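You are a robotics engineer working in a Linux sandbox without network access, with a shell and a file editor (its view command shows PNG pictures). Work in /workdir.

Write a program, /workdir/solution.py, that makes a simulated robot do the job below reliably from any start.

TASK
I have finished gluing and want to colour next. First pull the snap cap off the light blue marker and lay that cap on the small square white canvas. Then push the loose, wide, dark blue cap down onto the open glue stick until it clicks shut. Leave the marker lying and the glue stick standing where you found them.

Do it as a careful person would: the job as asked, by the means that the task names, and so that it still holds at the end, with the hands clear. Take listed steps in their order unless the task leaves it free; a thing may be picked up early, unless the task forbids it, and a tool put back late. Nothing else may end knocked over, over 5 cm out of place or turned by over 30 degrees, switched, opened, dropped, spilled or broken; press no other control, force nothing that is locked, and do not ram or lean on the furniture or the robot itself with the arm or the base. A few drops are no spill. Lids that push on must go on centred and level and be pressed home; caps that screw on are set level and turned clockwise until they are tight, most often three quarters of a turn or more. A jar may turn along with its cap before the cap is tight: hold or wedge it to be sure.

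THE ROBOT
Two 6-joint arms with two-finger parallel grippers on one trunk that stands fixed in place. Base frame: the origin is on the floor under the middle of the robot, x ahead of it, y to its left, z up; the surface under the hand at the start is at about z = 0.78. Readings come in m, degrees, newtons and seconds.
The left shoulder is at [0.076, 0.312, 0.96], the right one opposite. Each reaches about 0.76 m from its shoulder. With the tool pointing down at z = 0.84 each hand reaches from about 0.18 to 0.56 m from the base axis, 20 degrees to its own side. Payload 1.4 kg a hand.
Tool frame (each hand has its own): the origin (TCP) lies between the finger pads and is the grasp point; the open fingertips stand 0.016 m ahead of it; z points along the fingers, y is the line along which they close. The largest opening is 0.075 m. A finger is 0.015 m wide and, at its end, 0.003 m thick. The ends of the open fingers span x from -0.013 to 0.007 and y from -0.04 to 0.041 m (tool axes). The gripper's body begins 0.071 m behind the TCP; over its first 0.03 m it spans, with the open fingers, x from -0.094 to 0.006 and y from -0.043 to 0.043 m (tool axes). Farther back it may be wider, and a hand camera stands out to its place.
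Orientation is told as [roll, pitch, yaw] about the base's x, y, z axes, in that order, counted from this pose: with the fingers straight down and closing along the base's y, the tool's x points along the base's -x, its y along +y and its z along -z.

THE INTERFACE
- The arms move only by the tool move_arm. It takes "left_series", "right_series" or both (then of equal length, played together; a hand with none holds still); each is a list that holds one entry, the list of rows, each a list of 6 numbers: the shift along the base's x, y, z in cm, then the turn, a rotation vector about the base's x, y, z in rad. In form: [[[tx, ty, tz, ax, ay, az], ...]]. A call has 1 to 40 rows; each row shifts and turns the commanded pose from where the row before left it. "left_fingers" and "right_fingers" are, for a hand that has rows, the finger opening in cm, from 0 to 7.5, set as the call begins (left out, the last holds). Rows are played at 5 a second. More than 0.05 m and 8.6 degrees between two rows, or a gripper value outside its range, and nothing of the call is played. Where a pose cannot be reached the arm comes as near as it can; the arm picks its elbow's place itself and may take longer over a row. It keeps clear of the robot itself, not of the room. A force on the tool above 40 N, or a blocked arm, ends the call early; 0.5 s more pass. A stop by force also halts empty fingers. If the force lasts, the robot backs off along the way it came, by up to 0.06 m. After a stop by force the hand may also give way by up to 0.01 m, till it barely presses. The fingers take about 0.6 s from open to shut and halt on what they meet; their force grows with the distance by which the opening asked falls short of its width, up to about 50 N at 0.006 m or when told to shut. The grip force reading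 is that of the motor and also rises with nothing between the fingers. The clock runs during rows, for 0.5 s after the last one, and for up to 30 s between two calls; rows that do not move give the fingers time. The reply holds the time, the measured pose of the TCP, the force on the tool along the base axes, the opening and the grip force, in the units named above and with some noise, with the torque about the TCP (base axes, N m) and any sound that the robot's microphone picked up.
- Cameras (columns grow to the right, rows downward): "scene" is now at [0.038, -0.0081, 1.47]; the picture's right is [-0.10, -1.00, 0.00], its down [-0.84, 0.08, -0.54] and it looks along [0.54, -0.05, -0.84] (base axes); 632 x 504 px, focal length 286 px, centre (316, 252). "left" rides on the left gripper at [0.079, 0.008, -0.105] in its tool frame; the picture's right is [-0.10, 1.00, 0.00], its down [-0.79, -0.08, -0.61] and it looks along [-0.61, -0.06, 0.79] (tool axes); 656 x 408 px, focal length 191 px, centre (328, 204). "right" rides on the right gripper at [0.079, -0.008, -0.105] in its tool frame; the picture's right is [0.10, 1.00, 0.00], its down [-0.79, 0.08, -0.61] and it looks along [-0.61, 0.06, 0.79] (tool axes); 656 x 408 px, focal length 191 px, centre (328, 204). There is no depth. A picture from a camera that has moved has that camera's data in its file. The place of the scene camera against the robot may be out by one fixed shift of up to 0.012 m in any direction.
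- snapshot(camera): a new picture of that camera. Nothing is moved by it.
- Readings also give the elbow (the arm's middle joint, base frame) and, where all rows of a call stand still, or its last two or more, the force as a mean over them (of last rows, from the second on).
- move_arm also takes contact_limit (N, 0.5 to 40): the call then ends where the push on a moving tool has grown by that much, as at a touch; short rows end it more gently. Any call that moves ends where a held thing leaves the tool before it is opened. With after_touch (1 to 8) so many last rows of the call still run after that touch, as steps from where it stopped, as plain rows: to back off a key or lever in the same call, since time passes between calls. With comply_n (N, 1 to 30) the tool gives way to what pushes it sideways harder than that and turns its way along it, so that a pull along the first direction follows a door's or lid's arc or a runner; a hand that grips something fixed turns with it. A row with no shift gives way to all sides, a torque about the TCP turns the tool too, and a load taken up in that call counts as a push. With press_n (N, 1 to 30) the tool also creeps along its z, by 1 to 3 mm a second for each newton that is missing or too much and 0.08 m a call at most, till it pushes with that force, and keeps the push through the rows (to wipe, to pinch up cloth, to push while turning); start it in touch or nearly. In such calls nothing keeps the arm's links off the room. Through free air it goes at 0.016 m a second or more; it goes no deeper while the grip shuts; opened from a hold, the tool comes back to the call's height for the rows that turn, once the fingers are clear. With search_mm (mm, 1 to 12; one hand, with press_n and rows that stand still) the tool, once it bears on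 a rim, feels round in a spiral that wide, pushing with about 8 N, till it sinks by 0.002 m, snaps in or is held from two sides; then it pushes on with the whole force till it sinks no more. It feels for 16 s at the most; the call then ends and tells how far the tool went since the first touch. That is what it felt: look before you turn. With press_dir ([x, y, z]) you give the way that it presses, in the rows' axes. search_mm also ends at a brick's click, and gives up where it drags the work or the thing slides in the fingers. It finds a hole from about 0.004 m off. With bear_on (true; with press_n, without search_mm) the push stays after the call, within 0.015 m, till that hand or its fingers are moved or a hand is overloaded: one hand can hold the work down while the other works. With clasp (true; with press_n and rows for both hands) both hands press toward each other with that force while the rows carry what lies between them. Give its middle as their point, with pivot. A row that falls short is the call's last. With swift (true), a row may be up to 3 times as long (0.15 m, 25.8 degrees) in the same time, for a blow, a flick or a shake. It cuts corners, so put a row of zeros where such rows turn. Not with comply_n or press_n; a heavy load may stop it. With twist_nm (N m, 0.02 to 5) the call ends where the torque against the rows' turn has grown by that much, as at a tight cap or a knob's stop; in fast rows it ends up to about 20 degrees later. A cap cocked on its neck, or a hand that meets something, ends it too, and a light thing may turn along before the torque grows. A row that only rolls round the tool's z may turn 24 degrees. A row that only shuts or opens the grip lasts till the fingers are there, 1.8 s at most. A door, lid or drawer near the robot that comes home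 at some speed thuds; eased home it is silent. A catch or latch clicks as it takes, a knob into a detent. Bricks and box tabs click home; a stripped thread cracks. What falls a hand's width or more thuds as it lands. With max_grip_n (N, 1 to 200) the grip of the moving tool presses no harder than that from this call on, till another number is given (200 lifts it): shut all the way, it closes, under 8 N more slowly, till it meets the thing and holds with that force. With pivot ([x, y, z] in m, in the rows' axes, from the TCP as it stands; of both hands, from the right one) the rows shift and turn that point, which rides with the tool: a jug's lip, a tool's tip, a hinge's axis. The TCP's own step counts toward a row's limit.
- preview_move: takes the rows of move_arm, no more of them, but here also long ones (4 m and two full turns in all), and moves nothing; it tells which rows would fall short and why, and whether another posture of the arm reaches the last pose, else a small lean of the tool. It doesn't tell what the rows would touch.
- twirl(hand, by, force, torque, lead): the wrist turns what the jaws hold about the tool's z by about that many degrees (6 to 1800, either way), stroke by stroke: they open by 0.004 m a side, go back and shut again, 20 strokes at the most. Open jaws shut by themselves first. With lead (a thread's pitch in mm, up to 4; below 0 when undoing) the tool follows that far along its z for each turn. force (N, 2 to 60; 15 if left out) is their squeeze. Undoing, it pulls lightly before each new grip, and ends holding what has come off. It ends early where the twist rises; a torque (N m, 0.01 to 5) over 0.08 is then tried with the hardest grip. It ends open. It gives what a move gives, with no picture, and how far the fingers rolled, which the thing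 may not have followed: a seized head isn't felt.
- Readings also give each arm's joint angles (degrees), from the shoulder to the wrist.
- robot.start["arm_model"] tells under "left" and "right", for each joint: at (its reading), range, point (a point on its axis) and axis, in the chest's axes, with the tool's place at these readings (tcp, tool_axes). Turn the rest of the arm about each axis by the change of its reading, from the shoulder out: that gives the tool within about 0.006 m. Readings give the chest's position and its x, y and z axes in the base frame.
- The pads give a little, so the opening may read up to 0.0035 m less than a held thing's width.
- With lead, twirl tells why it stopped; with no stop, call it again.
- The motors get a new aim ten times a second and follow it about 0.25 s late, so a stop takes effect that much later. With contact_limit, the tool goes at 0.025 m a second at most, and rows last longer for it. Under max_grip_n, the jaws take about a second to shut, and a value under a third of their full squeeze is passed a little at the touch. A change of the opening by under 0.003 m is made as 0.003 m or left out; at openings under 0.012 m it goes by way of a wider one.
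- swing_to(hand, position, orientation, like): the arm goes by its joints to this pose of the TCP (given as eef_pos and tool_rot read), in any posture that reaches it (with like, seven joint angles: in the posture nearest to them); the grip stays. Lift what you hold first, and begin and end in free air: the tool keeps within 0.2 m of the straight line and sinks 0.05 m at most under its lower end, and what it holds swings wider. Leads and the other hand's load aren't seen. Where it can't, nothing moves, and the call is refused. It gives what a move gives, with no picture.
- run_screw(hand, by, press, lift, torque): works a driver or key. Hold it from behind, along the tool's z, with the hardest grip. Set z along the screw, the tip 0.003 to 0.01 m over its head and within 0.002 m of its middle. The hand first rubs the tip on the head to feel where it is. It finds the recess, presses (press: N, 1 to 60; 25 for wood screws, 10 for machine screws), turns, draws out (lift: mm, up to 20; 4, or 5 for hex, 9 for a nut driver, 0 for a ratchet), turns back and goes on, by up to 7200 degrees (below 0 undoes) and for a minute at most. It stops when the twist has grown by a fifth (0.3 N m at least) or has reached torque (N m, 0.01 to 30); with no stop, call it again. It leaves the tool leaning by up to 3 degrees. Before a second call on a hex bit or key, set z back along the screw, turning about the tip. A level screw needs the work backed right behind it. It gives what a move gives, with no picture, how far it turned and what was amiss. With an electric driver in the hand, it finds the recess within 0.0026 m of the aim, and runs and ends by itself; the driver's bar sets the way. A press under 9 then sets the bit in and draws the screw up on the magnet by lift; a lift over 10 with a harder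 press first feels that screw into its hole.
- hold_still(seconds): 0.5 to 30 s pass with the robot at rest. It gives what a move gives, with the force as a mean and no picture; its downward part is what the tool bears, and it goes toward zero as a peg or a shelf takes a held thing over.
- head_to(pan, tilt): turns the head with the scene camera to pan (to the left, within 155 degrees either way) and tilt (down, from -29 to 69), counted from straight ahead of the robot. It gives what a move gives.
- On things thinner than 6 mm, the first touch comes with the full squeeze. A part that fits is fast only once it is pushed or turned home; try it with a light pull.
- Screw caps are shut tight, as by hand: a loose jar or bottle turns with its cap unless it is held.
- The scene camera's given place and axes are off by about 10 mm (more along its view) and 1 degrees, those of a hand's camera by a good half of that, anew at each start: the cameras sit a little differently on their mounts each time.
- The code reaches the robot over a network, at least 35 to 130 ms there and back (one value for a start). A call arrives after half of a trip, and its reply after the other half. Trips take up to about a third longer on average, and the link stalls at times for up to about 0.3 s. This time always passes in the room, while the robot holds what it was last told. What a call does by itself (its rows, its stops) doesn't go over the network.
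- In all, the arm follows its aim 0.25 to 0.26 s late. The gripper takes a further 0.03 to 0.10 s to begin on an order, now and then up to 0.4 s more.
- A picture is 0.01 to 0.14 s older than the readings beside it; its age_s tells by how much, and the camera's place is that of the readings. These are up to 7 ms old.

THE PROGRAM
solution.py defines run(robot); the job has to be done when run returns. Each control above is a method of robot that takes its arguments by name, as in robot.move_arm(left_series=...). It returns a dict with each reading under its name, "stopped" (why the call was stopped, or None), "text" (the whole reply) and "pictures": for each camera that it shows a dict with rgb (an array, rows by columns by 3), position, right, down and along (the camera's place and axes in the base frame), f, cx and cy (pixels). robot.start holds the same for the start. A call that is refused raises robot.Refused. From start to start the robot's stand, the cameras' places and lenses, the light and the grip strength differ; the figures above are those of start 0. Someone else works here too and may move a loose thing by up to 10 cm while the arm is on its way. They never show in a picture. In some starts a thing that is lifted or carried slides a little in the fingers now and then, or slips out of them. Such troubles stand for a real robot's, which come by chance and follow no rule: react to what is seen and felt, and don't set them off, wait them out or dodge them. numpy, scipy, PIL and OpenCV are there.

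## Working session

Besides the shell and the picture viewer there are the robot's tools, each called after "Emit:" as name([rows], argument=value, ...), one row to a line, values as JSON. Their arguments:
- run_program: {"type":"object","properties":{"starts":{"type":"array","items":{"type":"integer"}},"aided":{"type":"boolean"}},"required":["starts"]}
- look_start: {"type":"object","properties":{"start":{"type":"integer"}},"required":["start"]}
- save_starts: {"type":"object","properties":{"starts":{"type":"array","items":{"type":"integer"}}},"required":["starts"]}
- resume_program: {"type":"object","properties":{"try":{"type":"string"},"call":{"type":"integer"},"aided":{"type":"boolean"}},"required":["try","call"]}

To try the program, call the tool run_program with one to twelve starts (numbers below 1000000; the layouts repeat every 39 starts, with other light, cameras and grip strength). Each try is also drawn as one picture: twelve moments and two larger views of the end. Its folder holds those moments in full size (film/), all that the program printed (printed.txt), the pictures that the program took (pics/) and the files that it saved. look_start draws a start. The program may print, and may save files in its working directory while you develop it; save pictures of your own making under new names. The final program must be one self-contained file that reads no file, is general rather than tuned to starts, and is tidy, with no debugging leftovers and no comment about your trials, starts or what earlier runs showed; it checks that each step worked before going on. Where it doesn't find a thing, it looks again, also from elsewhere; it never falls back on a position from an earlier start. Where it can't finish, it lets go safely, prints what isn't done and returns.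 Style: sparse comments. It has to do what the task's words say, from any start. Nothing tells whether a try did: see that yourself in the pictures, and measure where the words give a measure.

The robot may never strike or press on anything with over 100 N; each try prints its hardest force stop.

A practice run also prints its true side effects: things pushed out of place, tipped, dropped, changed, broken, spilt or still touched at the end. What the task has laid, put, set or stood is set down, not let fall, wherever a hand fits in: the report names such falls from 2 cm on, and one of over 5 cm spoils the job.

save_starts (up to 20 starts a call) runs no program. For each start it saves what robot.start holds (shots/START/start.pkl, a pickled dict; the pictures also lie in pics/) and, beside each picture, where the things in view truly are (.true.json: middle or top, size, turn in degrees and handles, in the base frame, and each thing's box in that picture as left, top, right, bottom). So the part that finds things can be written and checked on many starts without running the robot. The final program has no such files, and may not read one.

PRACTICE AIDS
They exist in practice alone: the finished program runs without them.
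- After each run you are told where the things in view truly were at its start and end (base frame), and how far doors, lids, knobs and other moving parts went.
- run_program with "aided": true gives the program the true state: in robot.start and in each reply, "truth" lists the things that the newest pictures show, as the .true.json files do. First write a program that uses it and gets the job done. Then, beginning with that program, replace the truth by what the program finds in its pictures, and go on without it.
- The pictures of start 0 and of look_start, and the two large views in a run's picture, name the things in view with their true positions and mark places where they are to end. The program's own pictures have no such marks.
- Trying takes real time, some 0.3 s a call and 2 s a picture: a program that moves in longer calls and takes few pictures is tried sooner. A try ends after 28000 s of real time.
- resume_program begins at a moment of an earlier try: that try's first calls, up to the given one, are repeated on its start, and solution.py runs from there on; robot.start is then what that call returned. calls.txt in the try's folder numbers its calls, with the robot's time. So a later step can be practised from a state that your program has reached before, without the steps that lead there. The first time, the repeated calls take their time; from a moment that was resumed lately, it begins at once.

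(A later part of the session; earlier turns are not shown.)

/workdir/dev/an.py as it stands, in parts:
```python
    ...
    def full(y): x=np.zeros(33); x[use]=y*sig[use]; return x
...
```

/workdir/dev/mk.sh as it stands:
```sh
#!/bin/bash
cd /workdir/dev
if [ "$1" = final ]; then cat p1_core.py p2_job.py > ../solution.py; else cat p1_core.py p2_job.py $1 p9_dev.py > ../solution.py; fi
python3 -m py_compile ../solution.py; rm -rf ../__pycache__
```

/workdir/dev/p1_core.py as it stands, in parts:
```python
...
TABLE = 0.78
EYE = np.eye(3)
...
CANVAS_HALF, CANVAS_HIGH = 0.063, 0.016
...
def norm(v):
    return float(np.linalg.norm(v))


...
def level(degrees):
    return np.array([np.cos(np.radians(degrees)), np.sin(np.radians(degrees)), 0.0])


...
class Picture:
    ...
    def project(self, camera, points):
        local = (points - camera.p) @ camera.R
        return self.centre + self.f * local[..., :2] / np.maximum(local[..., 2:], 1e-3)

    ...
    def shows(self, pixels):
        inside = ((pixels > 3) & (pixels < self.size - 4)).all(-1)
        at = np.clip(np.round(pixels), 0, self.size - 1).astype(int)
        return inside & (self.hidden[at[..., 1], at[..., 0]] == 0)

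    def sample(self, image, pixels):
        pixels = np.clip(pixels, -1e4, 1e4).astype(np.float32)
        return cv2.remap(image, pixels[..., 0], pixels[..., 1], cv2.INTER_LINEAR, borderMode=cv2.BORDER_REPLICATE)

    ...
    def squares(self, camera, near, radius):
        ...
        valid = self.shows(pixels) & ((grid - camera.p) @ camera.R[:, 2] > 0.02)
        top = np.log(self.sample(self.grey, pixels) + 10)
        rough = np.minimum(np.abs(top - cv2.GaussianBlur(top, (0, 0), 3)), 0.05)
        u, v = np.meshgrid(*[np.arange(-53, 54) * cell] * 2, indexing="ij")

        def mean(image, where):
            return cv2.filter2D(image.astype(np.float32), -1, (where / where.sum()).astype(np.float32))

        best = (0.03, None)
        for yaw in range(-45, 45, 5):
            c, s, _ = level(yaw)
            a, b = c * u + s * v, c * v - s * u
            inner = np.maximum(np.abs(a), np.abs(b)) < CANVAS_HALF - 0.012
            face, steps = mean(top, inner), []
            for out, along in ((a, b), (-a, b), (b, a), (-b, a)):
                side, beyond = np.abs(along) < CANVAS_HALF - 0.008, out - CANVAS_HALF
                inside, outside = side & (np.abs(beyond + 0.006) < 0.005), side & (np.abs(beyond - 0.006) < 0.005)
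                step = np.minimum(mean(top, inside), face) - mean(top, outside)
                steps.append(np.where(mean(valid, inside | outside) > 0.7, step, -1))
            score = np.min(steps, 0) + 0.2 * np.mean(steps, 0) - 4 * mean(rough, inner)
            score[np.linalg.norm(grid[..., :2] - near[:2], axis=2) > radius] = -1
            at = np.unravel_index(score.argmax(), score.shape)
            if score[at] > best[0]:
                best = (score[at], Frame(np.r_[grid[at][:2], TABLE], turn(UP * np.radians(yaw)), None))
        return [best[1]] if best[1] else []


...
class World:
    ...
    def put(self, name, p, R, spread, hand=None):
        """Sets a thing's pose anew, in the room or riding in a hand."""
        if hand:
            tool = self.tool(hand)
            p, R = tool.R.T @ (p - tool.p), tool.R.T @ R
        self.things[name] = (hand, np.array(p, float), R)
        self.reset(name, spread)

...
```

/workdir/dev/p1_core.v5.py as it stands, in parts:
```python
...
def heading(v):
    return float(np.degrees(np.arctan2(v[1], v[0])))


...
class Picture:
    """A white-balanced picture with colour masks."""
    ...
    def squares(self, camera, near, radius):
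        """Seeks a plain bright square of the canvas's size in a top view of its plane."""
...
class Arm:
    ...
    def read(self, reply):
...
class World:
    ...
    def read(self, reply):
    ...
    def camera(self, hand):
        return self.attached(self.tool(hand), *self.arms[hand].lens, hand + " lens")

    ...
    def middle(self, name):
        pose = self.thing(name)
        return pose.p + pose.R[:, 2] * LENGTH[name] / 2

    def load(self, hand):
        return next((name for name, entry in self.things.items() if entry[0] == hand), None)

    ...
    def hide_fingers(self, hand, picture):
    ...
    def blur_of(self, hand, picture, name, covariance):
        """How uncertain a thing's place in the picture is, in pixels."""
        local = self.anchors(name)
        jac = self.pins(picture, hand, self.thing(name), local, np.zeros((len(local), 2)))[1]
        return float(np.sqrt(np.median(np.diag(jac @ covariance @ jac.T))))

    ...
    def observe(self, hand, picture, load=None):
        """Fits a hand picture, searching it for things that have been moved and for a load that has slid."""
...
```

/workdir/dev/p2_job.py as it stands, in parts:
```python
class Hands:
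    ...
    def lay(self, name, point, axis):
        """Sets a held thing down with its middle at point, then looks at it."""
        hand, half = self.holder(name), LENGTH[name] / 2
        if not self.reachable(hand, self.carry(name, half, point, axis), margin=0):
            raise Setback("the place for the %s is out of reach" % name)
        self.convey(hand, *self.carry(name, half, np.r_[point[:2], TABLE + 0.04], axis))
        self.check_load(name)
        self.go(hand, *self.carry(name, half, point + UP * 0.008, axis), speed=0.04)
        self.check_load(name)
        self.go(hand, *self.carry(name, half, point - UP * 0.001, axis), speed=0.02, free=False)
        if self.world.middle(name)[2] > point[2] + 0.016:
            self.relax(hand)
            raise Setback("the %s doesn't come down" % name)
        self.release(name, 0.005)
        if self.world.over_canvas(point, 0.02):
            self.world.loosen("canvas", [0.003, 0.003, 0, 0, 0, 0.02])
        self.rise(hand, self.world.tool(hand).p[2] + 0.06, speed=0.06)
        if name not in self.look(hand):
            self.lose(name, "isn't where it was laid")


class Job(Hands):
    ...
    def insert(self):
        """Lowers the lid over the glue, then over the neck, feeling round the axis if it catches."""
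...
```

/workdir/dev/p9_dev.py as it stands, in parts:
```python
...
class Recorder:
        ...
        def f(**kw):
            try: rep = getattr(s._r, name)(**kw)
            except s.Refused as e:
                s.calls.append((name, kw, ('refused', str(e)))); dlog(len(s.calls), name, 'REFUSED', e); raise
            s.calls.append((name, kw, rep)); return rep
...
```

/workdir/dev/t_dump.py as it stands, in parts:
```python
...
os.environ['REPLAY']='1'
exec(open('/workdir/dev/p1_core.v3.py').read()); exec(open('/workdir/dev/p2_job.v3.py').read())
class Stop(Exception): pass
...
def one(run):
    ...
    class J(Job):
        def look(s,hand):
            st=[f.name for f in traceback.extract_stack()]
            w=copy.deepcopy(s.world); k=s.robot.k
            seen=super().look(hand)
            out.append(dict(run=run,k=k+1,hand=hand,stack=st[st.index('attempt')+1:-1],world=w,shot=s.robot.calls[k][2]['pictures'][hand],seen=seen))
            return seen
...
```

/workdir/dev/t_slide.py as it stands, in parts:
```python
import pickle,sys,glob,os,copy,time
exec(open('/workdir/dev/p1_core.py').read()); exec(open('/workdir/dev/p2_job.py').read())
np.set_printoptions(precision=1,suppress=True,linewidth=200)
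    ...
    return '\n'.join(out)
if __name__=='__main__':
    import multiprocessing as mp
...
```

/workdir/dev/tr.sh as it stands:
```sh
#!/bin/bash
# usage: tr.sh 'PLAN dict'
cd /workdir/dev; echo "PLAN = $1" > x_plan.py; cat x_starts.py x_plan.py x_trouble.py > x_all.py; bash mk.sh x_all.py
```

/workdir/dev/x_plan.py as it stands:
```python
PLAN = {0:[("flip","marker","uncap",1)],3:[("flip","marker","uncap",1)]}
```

View /workdir/view/a.png

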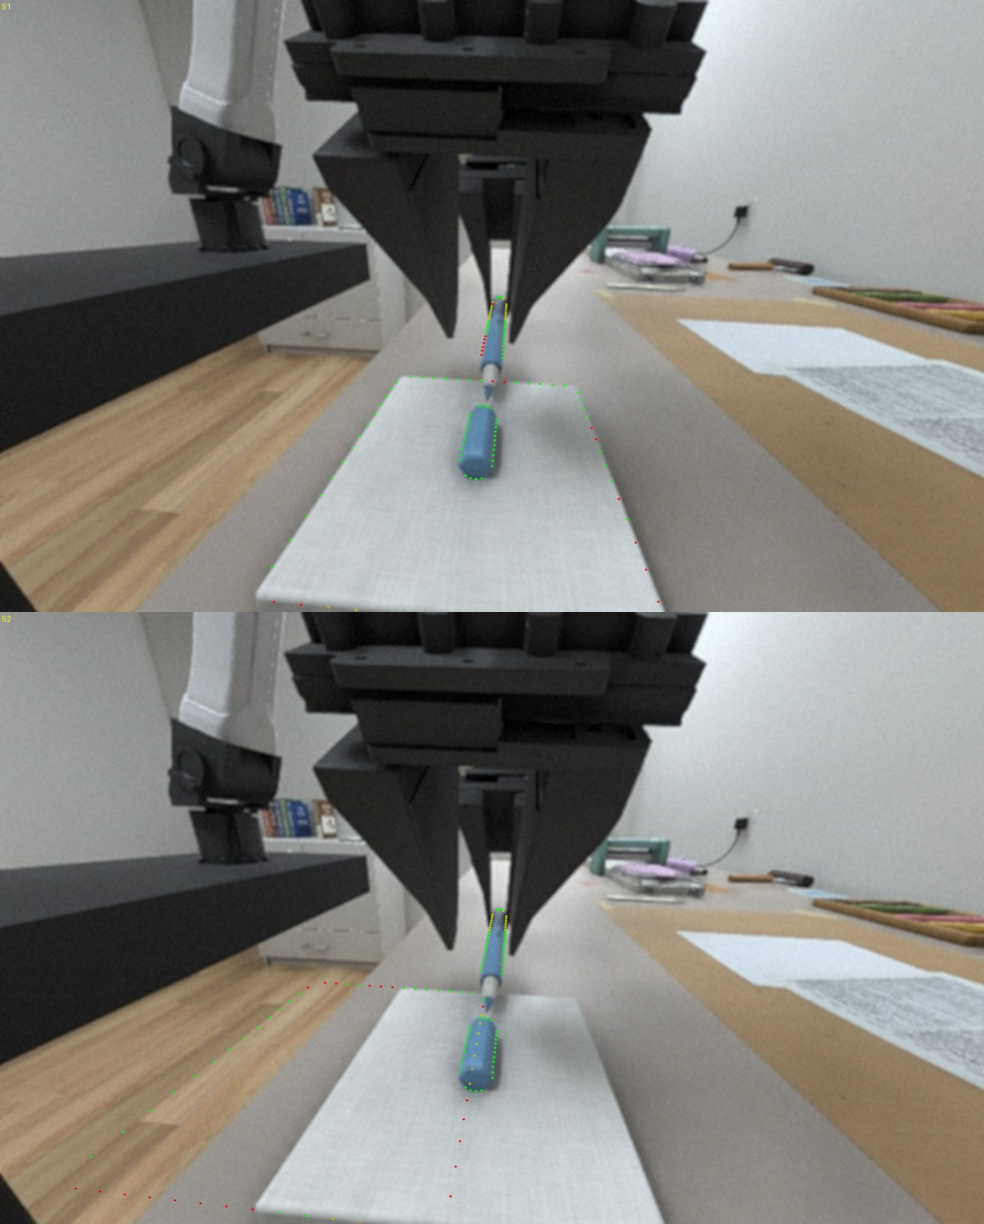

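```bash
cd /workdir; sed -e 's/p1_core.v3.py/p1_core.v5.py/; s/p2_job.v3.py/p2_job.v5.py/; s/def look(s,hand):/def look(s,hand,load=None):/; s/seen=super().look(hand)/seen=super().look(hand,load)/; s/seen=seen))/seen=seen,load=load))/; s#sorted(glob.glob(.*#sorted(sum((glob.glob("/workdir/runs/"+a+"*") for a in sys.argv[1:]),[]))))#' dev/t_dump.py > dev/t_dump5.py; python3 dev/t_dump5.py 025 023 2>&1 | grep -v Done; cat > dev/t_c.py <<'E'
import pickle,sys,copy
exec(open('/workdir/dev/p1_core.py').read()); np.set_printoptions(precision=1,suppress=True,linewidth=200)
L=pickle.load(open('/tmp/looks_025_start678902.pkl','rb'))
for e in L:
    if e['k'] not in (51,52): continue
    w=e['world']; pic=Picture(e['shot']); print(e['k'],e['seen'],w.middle('canvas')*1000,np.sqrt(np.diag(w.P))[w.slots['canvas']]*1000)
    et=w.edge_term
    def spy(hand,picture,name,reach):
        r=et(hand,picture,name,reach)
        if name=='canvas': print('   ',reach,'n',len(r[1]),'good',(r[1]<1).sum(),'of',r[2],w.middle('canvas')*1000)
        return r
    w.edge_term=spy
    w.hide_fingers('right',pic); print('blur',w.blur_of('right',pic,'canvas',w.P)); print('cand',[(c.p*1000,heading(c.R[:,0])) for c in pic.squares(w.camera('right'),w.middle('canvas'),0.15)])
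    print(w.observe('right',pic))
E
python3 dev/t_c.py
```

```text
[64, 42, 40, 54, 42, 48, 40, 42, 42, 40, 38, 43, 50]
51 {'canvas', 'cap', 'barrel'} [379.9  74.9 779.9] [ 5.9  8.2  0.1  1.4  1.2 23.2]
blur 6.8876708860488485
cand [(array([313.9,  76.9, 780. ]), -5.0)]
    10 n 32 good 10 of 46 [313.4  77.7 780. ]
    8 n 32 good 12 of 46 [313.4  78.1 780. ]
    6 n 29 good 12 of 46 [313.6  77.8 780. ]
    5 n 27 good 17 of 45 [313.8  77.2 780. ]
    4 n 28 good 20 of 46 [313.8  76.9 780. ]
    3 n 27 good 24 of 46 [313.6  76.9 780. ]
    2.5 n 28 good 24 of 46 [313.6  76.8 780. ]
    2 n 26 good 25 of 46 [313.5  76.9 780. ]
    2 n 26 good 25 of 46 [313.4  76.9 780. ]
    2 n 27 good 26 of 46 [313.4  76.9 780. ]
{'canvas', 'cap', 'barrel'}
52 {'canvas', 'cap', 'barrel'} [313.4  77.  780. ] [ 3.3  3.6  0.1  2.   1.9 13.9]
blur 0.8319355591208196
cand [(array([313.4,  79. , 780. ]), -5.0)]
    5.663871118241639 n 30 good 25 of 46 [313.4  77.  780. ]
    5.663871118241639 n 30 good 25 of 46 [313.4  77.  780. ]
    5.663871118241639 n 30 good 25 of 46 [313.4  77.  780. ]
    5 n 30 good 25 of 46 [313.4  77.1 780. ]
    4 n 30 good 25 of 46 [313.4  77.1 780. ]
    3 n 29 good 25 of 46 [313.4  77.1 780. ]
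    2.5 n 29 good 26 of 46 [313.4  77.1 780. ]
    2 n 28 good 26 of 46 [313.5  77.1 780. ]
    2 n 28 good 26 of 46 [313.5  77.1 780. ]
    2 n 28 good 26 of 46 [313.5  77.2 780. ]
{'canvas', 'cap', 'barrel'}
```

```bash
cd /workdir; cat > dev/t_sq.py <<'E'
import pickle,sys,glob
exec(open('/workdir/dev/p1_core.py').read()); np.set_printoptions(precision=2,suppress=True,linewidth=200)
cv2.setNumThreads(1)
TOL=(9,0.2,0.12,0.06,0)
def scores(self,camera,near,radius):
    cell = 0.002
    ticks = np.arange(-radius - 0.11, radius + 0.11, cell)
    grid = np.stack([*np.meshgrid(near[0] + ticks, near[1] + ticks, indexing="ij"), np.full((len(ticks),) * 2, TABLE + CANVAS_HIGH)], -1)
    pixels = self.project(camera, grid)
    valid = self.shows(pixels) & ((grid - camera.p) @ camera.R[:, 2] > 0.02)
    top = np.log(self.sample(self.grey, pixels) + 10)
    rough = np.minimum(np.abs(top - cv2.GaussianBlur(top, (0, 0), 3)), 0.05)
    u, v = np.meshgrid(*[np.arange(-53, 54) * cell] * 2, indexing="ij")
    mean=lambda image, where: cv2.filter2D(image.astype(np.float32), -1, (where / where.sum()).astype(np.float32))
    d=np.linalg.norm(grid[..., :2] - near[:2], axis=2); out_=np.full((len(TOL),2),-1.0)
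    for yaw in range(-45, 45, 5):
        c, s, _ = level(yaw); a, b = c * u + s * v, c * v - s * u
        inner = np.maximum(np.abs(a), np.abs(b)) < CANVAS_HALF - 0.012
        face=mean(top, inner); I=[];O=[];V=[]
        for out, along in ((a, b), (-a, b), (b, a), (-b, a)):
            side, beyond = np.abs(along) < CANVAS_HALF - 0.008, out - CANVAS_HALF
            inside, outside = side & (np.abs(beyond + 0.006) < 0.005), side & (np.abs(beyond - 0.006) < 0.005)
            I.append(mean(top,inside)); O.append(mean(top,outside)); V.append(mean(valid, inside | outside) > 0.7)
        I,O,V=map(np.array,(I,O,V)); r=4*mean(rough,inner)
        for k,t in enumerate(TOL):
            steps=np.where(V,np.minimum(I,np.minimum(face,I.min(0)+t))-O,-1); score=steps.min(0)+0.2*steps.mean(0)-r
            out_[k]=np.maximum(out_[k],[score[d<0.03].max(),score[(d>0.04)&(d<radius)].max()])
    return out_
def one(f):
    L=pickle.load(open(f,'rb')); rows=[]; truth=None
    for e in L:
        w=e['world']; h=e['hand']
        if '678902' in f and 51<e['k']<73: w.put('canvas',np.array([.38,.075,TABLE]),EYE,w.STANDING)
        if 'insert' in e['stack'] and e['k']%5: continue
        pic=Picture(e['shot']); w.hide_fingers(h,pic)
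        rows.append((f[11:-4],e['k'],e['stack'][-1],scores(pic,w.camera(h),w.middle('canvas'),0.15)))
    return rows
if __name__=='__main__':
    import multiprocessing as mp
    R=sum(mp.Pool(4).map(one,sorted(glob.glob('/tmp/looks_02*'))),[]); pickle.dump(R,open('/tmp/sq.pkl','wb'))
    S=np.array([r[3] for r in R]); print(len(R))
    for k,t in enumerate(TOL):
        print(t,'true found',(S[:,k,0]>.03).sum(),'false>0.03',(S[:,k,1]>.03).sum(),'false wins',((S[:,k,1]>.03)&(S[:,k,1]>S[:,k,0])).sum(),'top false',np.sort(S[:,k,1])[-6:], 'true pct',np.percentile(S[S[:,0,0]>.03,k,0],[2,5,10,25,50]))
    for r in R:
        if r[3][0,1]>0.03: print(*r[:3],r[3].T.ravel())
E
time python3 dev/t_sq.py 2>&1 | tail -32
```

```text
023_start35 33 approach [ 0.02  0.02  0.02  0.01 -0.02  0.07  0.07  0.07  0.07  0.02]
023_start35 35 approach [ 0.04  0.04  0.04 -0.   -0.07  0.03  0.03  0.03  0.02 -0.03]
023_start35 51 lay [ 0.15  0.15  0.15  0.15  0.11  0.06  0.06  0.06  0.05 -0.  ]
023_start35 52 check_canvas [ 0.15  0.15  0.15  0.15  0.11  0.04  0.04  0.04  0.04 -0.01]
023_start35 56 check_load [-1.   -1.   -1.   -1.   -1.    0.03  0.03  0.03  0.03  0.01]
023_start35 58 check_load [-1.   -1.   -1.   -1.   -1.    0.09  0.09  0.09  0.09  0.07]
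023_start35 68 approach [-1.   -1.   -1.   -1.   -1.    0.04  0.04  0.03  0.01 -0.05]
023_start36 5 survey [ 0.43  0.43  0.43  0.43  0.37  0.13  0.09  0.05  0.03 -0.01]
023_start36 27 check_load [-1.   -1.   -1.   -1.   -1.    0.03  0.03  0.03  0.03  0.02]
023_start36 29 check_load [-1.   -1.   -1.   -1.   -1.    0.06  0.06  0.06  0.06  0.03]
023_start36 31 check_load [-1.   -1.   -1.   -1.   -1.    0.07  0.06  0.06  0.05  0.03]
023_start36 34 check_load [-1.   -1.   -1.   -1.   -1.    0.07  0.06  0.06  0.05  0.03]
023_start36 35 approach [-0.03 -0.03 -0.03 -0.04 -0.04  0.07  0.07  0.06  0.02 -0.02]
023_start36 37 approach [ 0.    0.   -0.02 -0.03 -0.09  0.1   0.1   0.09  0.04 -0.02]
023_start36 53 lay [0.13 0.13 0.13 0.13 0.12 0.07 0.07 0.07 0.06 0.01]
023_start36 54 check_canvas [0.12 0.12 0.12 0.12 0.12 0.07 0.07 0.07 0.06 0.01]
023_start36 60 check_load [-1.   -1.   -1.   -1.   -1.    0.09  0.09  0.09  0.09  0.08]
023_start36 78 approach [-1.   -1.   -1.   -1.   -1.    0.05  0.05  0.05 -0.01 -0.08]
025_start678902 10 survey [ 0.12  0.1   0.03 -0.04 -0.1   0.49  0.49  0.49  0.49  0.48]
025_start678902 25 check_load [-1.   -1.   -1.   -1.   -1.    0.03  0.03  0.03  0.03  0.02]
025_start678902 33 approach [-0.01 -0.01 -0.01 -0.01 -0.03  0.03  0.03 -0.   -0.01 -0.02]
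025_start678902 44 check_load [ 0.05  0.05  0.02 -0.02 -0.08  0.04  0.02  0.02  0.01 -0.01]
025_start678902 46 check_load [-0.01 -0.01 -0.02 -0.08 -0.15  0.03  0.03  0.02  0.   -0.02]
025_start678902 51 lay [-0.08 -0.08 -0.09 -0.12 -0.18  0.1   0.1   0.1   0.08  0.01]
025_start678902 52 check_canvas [-0.09 -0.09 -0.09 -0.12 -0.19  0.09  0.09  0.09  0.08  0.01]
025_start678902 58 check_load [-1.   -1.   -1.   -1.   -1.    0.04  0.04  0.04  0.04  0.02]
025_start678902 60 check_load [-1.   -1.   -1.   -1.   -1.    0.14  0.14  0.14  0.14  0.1 ]
025_start678902 80 check_load [ 0.04 -0.01 -0.07 -0.09 -0.11  0.08  0.06  0.06  0.04 -0.02]
025_start678902 81 check_canvas [ 0.04 -0.01 -0.07 -0.09 -0.11  0.08  0.06  0.06  0.03 -0.03]
025_start678902 83 check_load [ 0.04 -0.01 -0.07 -0.09 -0.11  0.07  0.06  0.06  0.03 -0.03]
025_start678902 85 check_load [-0.02 -0.02 -0.02 -0.04 -0.08  0.07  0.07  0.07  0.05  0.04]
025_start678902 103 approach [-1.   -1.   -1.   -1.   -1.    0.03  0.03 -0.03 -0.1  -0.17]
real	3m23.547s
user	6m14.393s
sys	0m0.627s
```

```bash
cd /workdir; cat > dev/t_sq2.py <<'E'
import pickle,glob,numpy as np,sys
sys.path.insert(0,'/workdir/dev')
from t_sq import *
R=pickle.load(open('/tmp/sq.pkl','rb'))
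S=np.array([r[3] for r in R]); sv=np.array([r[2]=='survey' for r in R])
for k,t in enumerate(TOL): print(t,'top false',np.sort(S[~sv,k,1])[-6:], 'survey true',np.percentile(S[sv,k].max(1),[0,2,5,10,25,50]))
T=[]
for d in sorted(glob.glob('/workdir/runs/0[12][23]_start*')):
    try: start,calls=pickle.load(open(d+'/calls.pkl','rb'))
    except: continue
    c=[c for c in calls if c[1].get('camera')=='scene'][0]; p=Picture(c[2]['pictures']['scene']); f=p.squares(p.frame,np.array([.45,.05,.78]),.2)
    T.append(scores(p,p.frame,f[0].p,0.25))
T=np.array(T); print(len(T))
for k,t in enumerate(TOL): print(t,'scene true',np.sort(T[:,k,0])[:6],'false',np.sort(T[:,k,1])[-4:])
E
python3 dev/t_sq2.py
```

```text
9 top false [0.1  0.1  0.11 0.14 0.14 0.15] survey true [0.18 0.23 0.31 0.35 0.39 0.46]
0.2 top false [0.1  0.1  0.11 0.14 0.14 0.15] survey true [0.18 0.23 0.31 0.35 0.39 0.46]
0.12 top false [0.09 0.1  0.1  0.1  0.11 0.14] survey true [0.18 0.23 0.29 0.35 0.39 0.46]
0.06 top false [0.08 0.09 0.09 0.09 0.09 0.14] survey true [0.18 0.23 0.29 0.32 0.39 0.46]
0 top false [0.05 0.07 0.07 0.08 0.08 0.1 ] survey true [0.16 0.2  0.24 0.28 0.37 0.42]
34
9 scene true [0.3  0.39 0.39 0.4  0.4  0.42] false [0.02 0.03 0.03 0.03]
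0.2 scene true [0.3  0.39 0.39 0.4  0.4  0.42] false [0.02 0.03 0.03 0.03]
0.12 scene true [0.3  0.39 0.39 0.4  0.4  0.42] false [0.02 0.03 0.03 0.03]
0.06 scene true [0.3  0.39 0.39 0.4  0.4  0.42] false [0.02 0.03 0.03 0.03]
0 scene true [0.3  0.38 0.38 0.38 0.39 0.4 ] false [0.01 0.01 0.01 0.02]
```

```bash
cd /workdir; python3 - <<'E'
s=open('dev/p1_core.py').read()
old=s[s.index('        best = (0.03, None)\n'):s.index('            score = np.min(steps, 0)')]
new='''        best = (0.13, None)
        for yaw in range(-45, 45, 5):
            c, s, _ = level(yaw)
            a, b = c * u + s * v, c * v - s * u
            inner = np.maximum(np.abs(a), np.abs(b)) < CANVAS_HALF - 0.012
            face, surround = mean(top, inner), []
            for out, along in ((a, b), (-a, b), (b, a), (-b, a)):
                side, beyond = np.abs(along) < CANVAS_HALF - 0.008, out - CANVAS_HALF
                inside, outside = side & (np.abs(beyond + 0.006) < 0.005), side & (np.abs(beyond - 0.006) < 0.005)
                face = np.minimum(face, mean(top, inside))
                surround.append(np.where(mean(valid, inside | outside) > 0.7, mean(top, outside), np.inf))
            steps = face - np.array(surround)
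'''
s=s.replace(old,new)
open('dev/p1_core.py','w').write(s)
s=open('dev/p2_job.py').read()
s=s.replace('[0.003, 0.003, 0, 0, 0, 0.02]','[0.0015, 0.0015, 0, 0, 0, 0.01]')
open('dev/p2_job.py','w').write(s)
E
cat > dev/t_jump.py <<'E'
import sys,glob,re,numpy as np
for pre in sys.argv[1:]:
  for d in sorted(glob.glob('/workdir/runs/'+pre+'*')):
    last={}; nl=0
    for l in open(d+'/log.txt'):
        if ' look ' not in l: continue
        nl+=1
        for n,h,v in re.findall(r'(canvas|marker|barrel|cap|stick|lid)(@.)?\[(.*?)\]',l):
            v=np.array(v.split(),float)
            if not h and n in last and not last[n][0] and nl>5 and np.linalg.norm(v-last[n][1])>14: print(d.split('/')[-1],l.split()[0],n,last[n][1],v)
            last[n]=(h,v)
E
python3 dev/t_jump.py 012 023 025; ls shots | wc -l; cat > dev/t_sq3.py <<'E'
import pickle,sys,glob,json
exec(open('/workdir/dev/p1_core.py').read()); cv2.setNumThreads(1)
from PIL import Image
def one(f):
    j=json.load(open(f[:-4]+'.json')); j['rgb']=np.array(Image.open(f).convert('RGB'))
    try: p=Picture(j)
    except KeyError: return f,list(j)
    c=p.squares(p.frame,np.array([.45,.05,.78]),.38); return f.split('/')[3],(np.round(c[0].p[:2],2).tolist() if c else None)
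if __name__=='__main__':
    import multiprocessing as mp, collections
    R=mp.Pool(4).map(one,sorted(glob.glob('/workdir/runs/0[12][24]_start*/pics/003_scene.png')+glob.glob('/workdir/runs/023_start*/pics/003_scene.png')))
    print(len(R),[r for r in R if r[1] is None or not(0.3<r[1][0]<0.48 and 0.03<r[1][1]<0.16)])
E
python3 dev/t_sq3.py 2>&1 | tail -3
```

```text
023_start25 215 stick [529.4 -78.9 822.8] [513.9 -70.2 822.9]
025_start678902 52 canvas [383.4  75.8 780. ] [313.2  77.1 780. ]
025_start678902 72 canvas [313.2  77.1 780. ] [379.1  76.3 780. ]
025_start678902 77 barrel [494.7 202.8 789.4] [510.2 214.  787.1]
39
49 []
```

```bash
cd /workdir; grep ' look ' runs/023_start25/log.txt | tail -44 | sed -e 's/dtool//' | cut -c1-150 | awk 'NR%3==0 || NR>36'; tail -12 runs/023_start25/log.txt | grep -v look | cut -c1-150
```

```text
58 look l barrel,lid,stick  [-0.0 -0.2  0.3] 0.2 barrel@l[505.9 197.4 794.8]
70 look r lid,stick  [ 0.0  0.6 -0.4] 0.1
78 look r canvas,lid,stick  [-0.2  0.1 -0.1] 0.1 lid@r[ 528.6 -147.0  807.0]
85 look l canvas,lid,stick  [-0.4  1.1 -0.9] 0.2 lid@r[516.1 -68.8 897.7] rel [ -0.8   0.1 105.3]
92 look r barrel,canvas,cap,lid,stick  [-0.5  0.3  0.5] 0.1 lid@r[516.4 -69.4 877.0] rel [-0.1 -0.1 84.6]
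103 look l canvas,cap,lid,stick  [-0.2  0.1  0.0] 0.0 lid@r[517.5 -69.3 877.5] rel [ 0.9 -0.1 85.1]
118 look r barrel,canvas,cap,lid,stick  [-0.5  0.2  0.1] 0.0 lid@r[516.9 -69.8 872.7] rel [ 0.1 -0.6 80.3]
128 look l canvas,lid,stick  [-0.0 -0.0 -0.1] 0.0 lid@r[516.9 -70.7 873.7] rel [ 0.2 -1.6 81.3]
143 look r barrel,canvas,cap,lid,stick  [-0.2  0.0 -0.0] 0.1 lid@r[515.9 -69.7 871.7] rel [-1.2 -0.5 79.3]
154 look l canvas,lid,stick  [-0.0 -0.1  0.0] 0.0 lid@r[516.4 -69.7 874.2] rel [-0.6 -0.6 81.8]
169 look r barrel,canvas,cap,lid,stick  [-0.1 -0.2 -0.3] 0.1 lid@r[516.5 -70.0 871.9] rel [-0.6 -0.9 79.4]
179 look l canvas,lid,stick  [-0.0 -0.1  0.1] 0.0 lid@r[516.0 -69.1 872.7] rel [-1.1 -0.2 80.2]
186 look r barrel,canvas,cap,lid,stick  [ 0.3 -0.8  0.2] 0.0 lid@r[516.1 -70.1 871.1] rel [-1.1 -1.2 78.7]
187 look l canvas,lid,stick  [-0.0 -0.0 -0.1] 0.0 lid@r[516.2 -70.1 871.1] rel [-1.0 -1.2 78.7]
193 look r barrel,canvas,cap,lid,stick  [-0.3  0.1  0.0] 0.1 lid@r[515.5 -69.1 873.9] rel [-1.6 -0.2 81.5]
194 look l canvas,lid,stick  [-0.1 -0.0 -0.0] 0.0 lid@r[515.8 -68.8 873.7] rel [-1.4 -0.1 81.2]
203 look r barrel,canvas,cap,lid,stick  [ 0.4 -0.4 -0.1] 0.1 lid@r[516.9 -69.8 866.1] rel [-0.2 -1.0 73.7]
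204 look l canvas,cap,lid,stick  [-0.1 -0.0 -0.1] 0.0 lid@r[517.1 -69.8 866.0] rel [ 0.0 -0.9 73.6]
215 look l canvas,lid,stick  [ 0.6  0.6 -0.0] 0.1 stick[513.9 -70.2 822.9] lid[515.1 -72.0 862.5] rel [ 1.1 -1.8 70.1]
216 look r barrel,canvas,cap,lid,stick  [-0.0 -0.7  0.2] 0.1 lid[514.3 -70.6 863.2] rel [ 0.2  0.1 70.8]
209 t281 press<close_stick r tcp [514.4 -72.2 876.6] lag [17  6 26] Fz6 w25.8 
210 t282 press<close_stick r tcp [514.7 -72.3 876.1] lag [23  9 34] Fz9 w25.8 
211 t284 press<close_stick r tcp [514.6 -72.1 874.7] lag [33 12 45] Fz10 w25.8  heard: snap
212 t288 relax<release<leave_stick<clos r tcp [513.3 -72.5 877.2] lag [-1 -2 -1] Fz-2 w25.8 
213 t289 grip<release<leave_stick<close r tcp [514.5 -72.8 877.8] lag [-1 -1  0] Fz1 w50.6 
214 t292 leave_stick<close_stick r tcp [497.0 -81.6 925.8] lag [-1  0 -8] Fz-2 w50.6  miss [1.1 1.3 2.7] 0.3
217 t294 rise<park<close_stick l tcp [452.8  29.5 914.7] lag [ -1   1 -10] Fz-5 w75.0  miss [-0.2 -0.6 -0.3] 0.1
218 t298 park<close_stick l tcp [234.6 353.9 986.9] lag [-1 -1 -3] Fz-1 w75.0 
219 t303 park<close_stick r tcp [ 240.2 -343.7  992.1] lag [ 3 -1  1] Fz2 w74.7 
cpu 31
```

```bash
cd /workdir; bash dev/tr.sh '{1:[("move","canvas","uncap<approach",1,-50,-40)],3:[("move","canvas","uncap<approach",1,-20,70)],2:[("move","lid","close_stick<approach",1,-60,-50)],4:[("move","stick","close_stick<approach",1,-20,70)]}'
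```

```text
(no output)
```

Emit:
run_program(starts=[678902,1,2,3,4])

```text
start 678902: the program ran to its end; ended at 188 s after 117 calls; force stops 0; side effects: none; picture: runs/026_start678902/film.png
truly, at the start (base frame, m): marker middle [0.516, 0.2, 0.787], turned -90.0 degrees; glue stick middle [0.51, -0.07, 0.823], turned -90.0 degrees; glue stick cap middle [0.52, -0.15, 0.793], turned -90.0 degrees; small canvas middle [0.39, 0.07, 0.788], turned -90.0 degrees; ink bottle cap middle [0.618, -0.029, 0.829], turned -140.0 degrees; ink bottle middle [0.618, -0.029, 0.806], turned -140.0 degrees
truly, at the end (base frame, m): marker middle [0.518, 0.197, 0.787], turned -91.0 degrees; glue stick middle [0.509, -0.071, 0.823], turned -90.0 degrees; marker cap middle [0.39, 0.069, 0.803], turned 179.0 degrees; small canvas middle [0.39, 0.07, 0.788], turned -90.0 degrees; glue stick cap middle [0.509, -0.071, 0.863], turned -81.0 degrees
truly, parts that move: press platen slides from 0 (shut) to 41 (open) mm: 0 at the start, 0 to 0 on the way, 0 at the end; screw handle turns from 0 (shut) to 360 (open) degrees: 0 at the start, 0 to 0 on the way, 0 at the end
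Done.

start 1: the program ran to its end; ended at 264 s after 141 calls; force stops 0; side effects: none; picture: runs/026_start1/film.png
truly, at the start (base frame, m): marker middle [0.566, 0.2, 0.787], turned -90.0 degrees; glue stick middle [0.56, -0.07, 0.823], turned -90.0 degrees; small canvas middle [0.44, 0.07, 0.788], turned -90.0 degrees; glue stick cap middle [0.57, -0.15, 0.793], turned -90.0 degrees
truly, at the end (base frame, m): marker middle [0.564, 0.198, 0.787], turned -90.0 degrees; glue stick middle [0.558, -0.071, 0.823], turned -90.0 degrees; marker cap middle [0.409, 0.043, 0.803], turned 102.0 degrees; small canvas middle [0.407, 0.043, 0.788], turned -90.0 degrees; glue stick cap middle [0.558, -0.071, 0.863], turned -82.0 degrees
truly, parts that move: press platen slides from 0 (shut) to 41 (open) mm: 0 at the start, 0 to 0 on the way, 0 at the end; screw handle turns from 0 (shut) to 360 (open) degrees: 0 at the start, 0 to 0 on the way, 0 at the end
Done.

start 2: the program ran to its end; ended at 263 s after 169 calls; force stops 0; side effects: none; picture: runs/026_start2/film.png
truly, at the start (base frame, m): marker middle [0.466, 0.2, 0.787], turned -90.0 degrees; glue stick middle [0.46, -0.07, 0.823], turned -90.0 degrees; glue stick cap middle [0.47, -0.15, 0.793], turned -90.0 degrees; small canvas middle [0.34, 0.07, 0.788], turned -90.0 degrees; ink bottle cap middle [0.568, -0.029, 0.829], turned -140.0 degrees; ink bottle middle [0.568, -0.029, 0.806], turned -140.0 degrees; burnisher middle [0.618, 0.505, 0.783], turned -3.0 degrees; marker cap middle [0.526, 0.2, 0.787], turned -90.0 degrees; marker middle [0.663, -0.021, 0.787], turned -73.0 degrees
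truly, at the end (base frame, m): marker middle [0.467, 0.199, 0.787], turned -91.0 degrees; glue stick middle [0.461, -0.07, 0.823], turned -90.0 degrees; marker cap middle [0.34, 0.071, 0.803], turned 180.0 degrees; small canvas middle [0.34, 0.07, 0.788], turned -90.0 degrees; glue stick cap middle [0.461, -0.07, 0.863], turned -79.0 degrees
truly, parts that move: press platen slides from 0 (shut) to 41 (open) mm: 0 at the start, 0 to 0 on the way, 0 at the end; screw handle turns from 0 (shut) to 360 (open) degrees: 0 at the start, 0 to 0 on the way, 0 at the end
Setback: the lid isn't where it was
Done.

start 3: the program ran to its end; ended at 334 s after 193 calls; force stops 0; side effects: canvas was pushed out of place; picture: runs/026_start3/film.png
truly, at the start (base frame, m): marker middle [0.516, 0.2, 0.787], turned -90.0 degrees; glue stick middle [0.51, -0.07, 0.823], turned -90.0 degrees; small canvas middle [0.39, 0.07, 0.788], turned -90.0 degrees; glue stick cap middle [0.52, -0.15, 0.793], turned -90.0 degrees; ink bottle cap middle [0.618, -0.028, 0.829], turned -140.0 degrees; ink bottle middle [0.618, -0.028, 0.806], turned -140.0 degrees
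truly, at the end (base frame, m): marker middle [0.517, 0.202, 0.787], turned -94.0 degrees; glue stick middle [0.509, -0.07, 0.823], turned -90.0 degrees; marker cap middle [0.386, 0.132, 0.803], turned 106.0 degrees; small canvas middle [0.383, 0.134, 0.788], turned -92.0 degrees; glue stick cap middle [0.509, -0.07, 0.863], turned -81.0 degrees
truly, parts that move: press platen slides from 0 (shut) to 41 (open) mm: 0 at the start, 0 to 0 on the way, 0 at the end; screw handle turns from 0 (shut) to 360 (open) degrees: 0 at the start, 0 to 0 on the way, 0 at the end
Setback: the marker isn't where it was
Done.

start 4: the program ran to its end; ended at 223 s after 136 calls; force stops 0; side effects: none; picture: runs/026_start4/film.png
truly, at the start (base frame, m): marker middle [0.466, 0.25, 0.787], turned -90.0 degrees; glue stick middle [0.46, -0.02, 0.823], turned -90.0 degrees; glue stick cap middle [0.47, -0.1, 0.793], turned -90.0 degrees; small canvas middle [0.34, 0.12, 0.788], turned -90.0 degrees; ink bottle cap middle [0.568, 0.021, 0.829], turned -140.0 degrees; ink bottle middle [0.568, 0.021, 0.806], turned -140.0 degrees; marker cap middle [0.526, 0.25, 0.787], turned -90.0 degrees; burnisher middle [0.618, 0.555, 0.783], turned -3.0 degrees
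truly, at the end (base frame, m): marker middle [0.473, 0.247, 0.787], turned -91.0 degrees; glue stick middle [0.438, 0.05, 0.823], turned -90.0 degrees; marker cap middle [0.34, 0.12, 0.803], turned 178.0 degrees; small canvas middle [0.34, 0.12, 0.788], turned -90.0 degrees; glue stick cap middle [0.438, 0.05, 0.863], turned -73.0 degrees
truly, parts that move: press platen slides from 0 (shut) to 41 (open) mm: 0 at the start, 0 to 0 on the way, 0 at the end; screw handle turns from 0 (shut) to 360 (open) degrees: 0 at the start, 0 to 0 on the way, 0 at the end
Done.
```

```bash
cd /workdir; cat dev/mk.sh; bash dev/mk.sh final; awk 'length>120' solution.py | wc -l; wc -l solution.py; cp solution.py dev/final_v6.py; python3 -c "import ast;ast.parse(open('solution.py').read())"; grep -n "open(\|imwrite\|pickle\|truth\|DEBUG\|log(" solution.py
```

```text
#!/bin/bash
cd /workdir/dev
if [ "$1" = final ]; then cat p1_core.py p2_job.py > ../solution.py; else cat p1_core.py p2_job.py $1 p9_dev.py > ../solution.py; fi
python3 -m py_compile ../solution.py; rm -rf ../__pycache__
0
1365 solution.py
159:        chroma = np.log(pixels[:, [0, 2]] / pixels[:, [1]])
275:                found.append((abs(np.log(ratio)) + 4 * norm((middle - near)[:2]), pose))
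286:        top = np.log(self.sample(self.grey, pixels) + 10)
```

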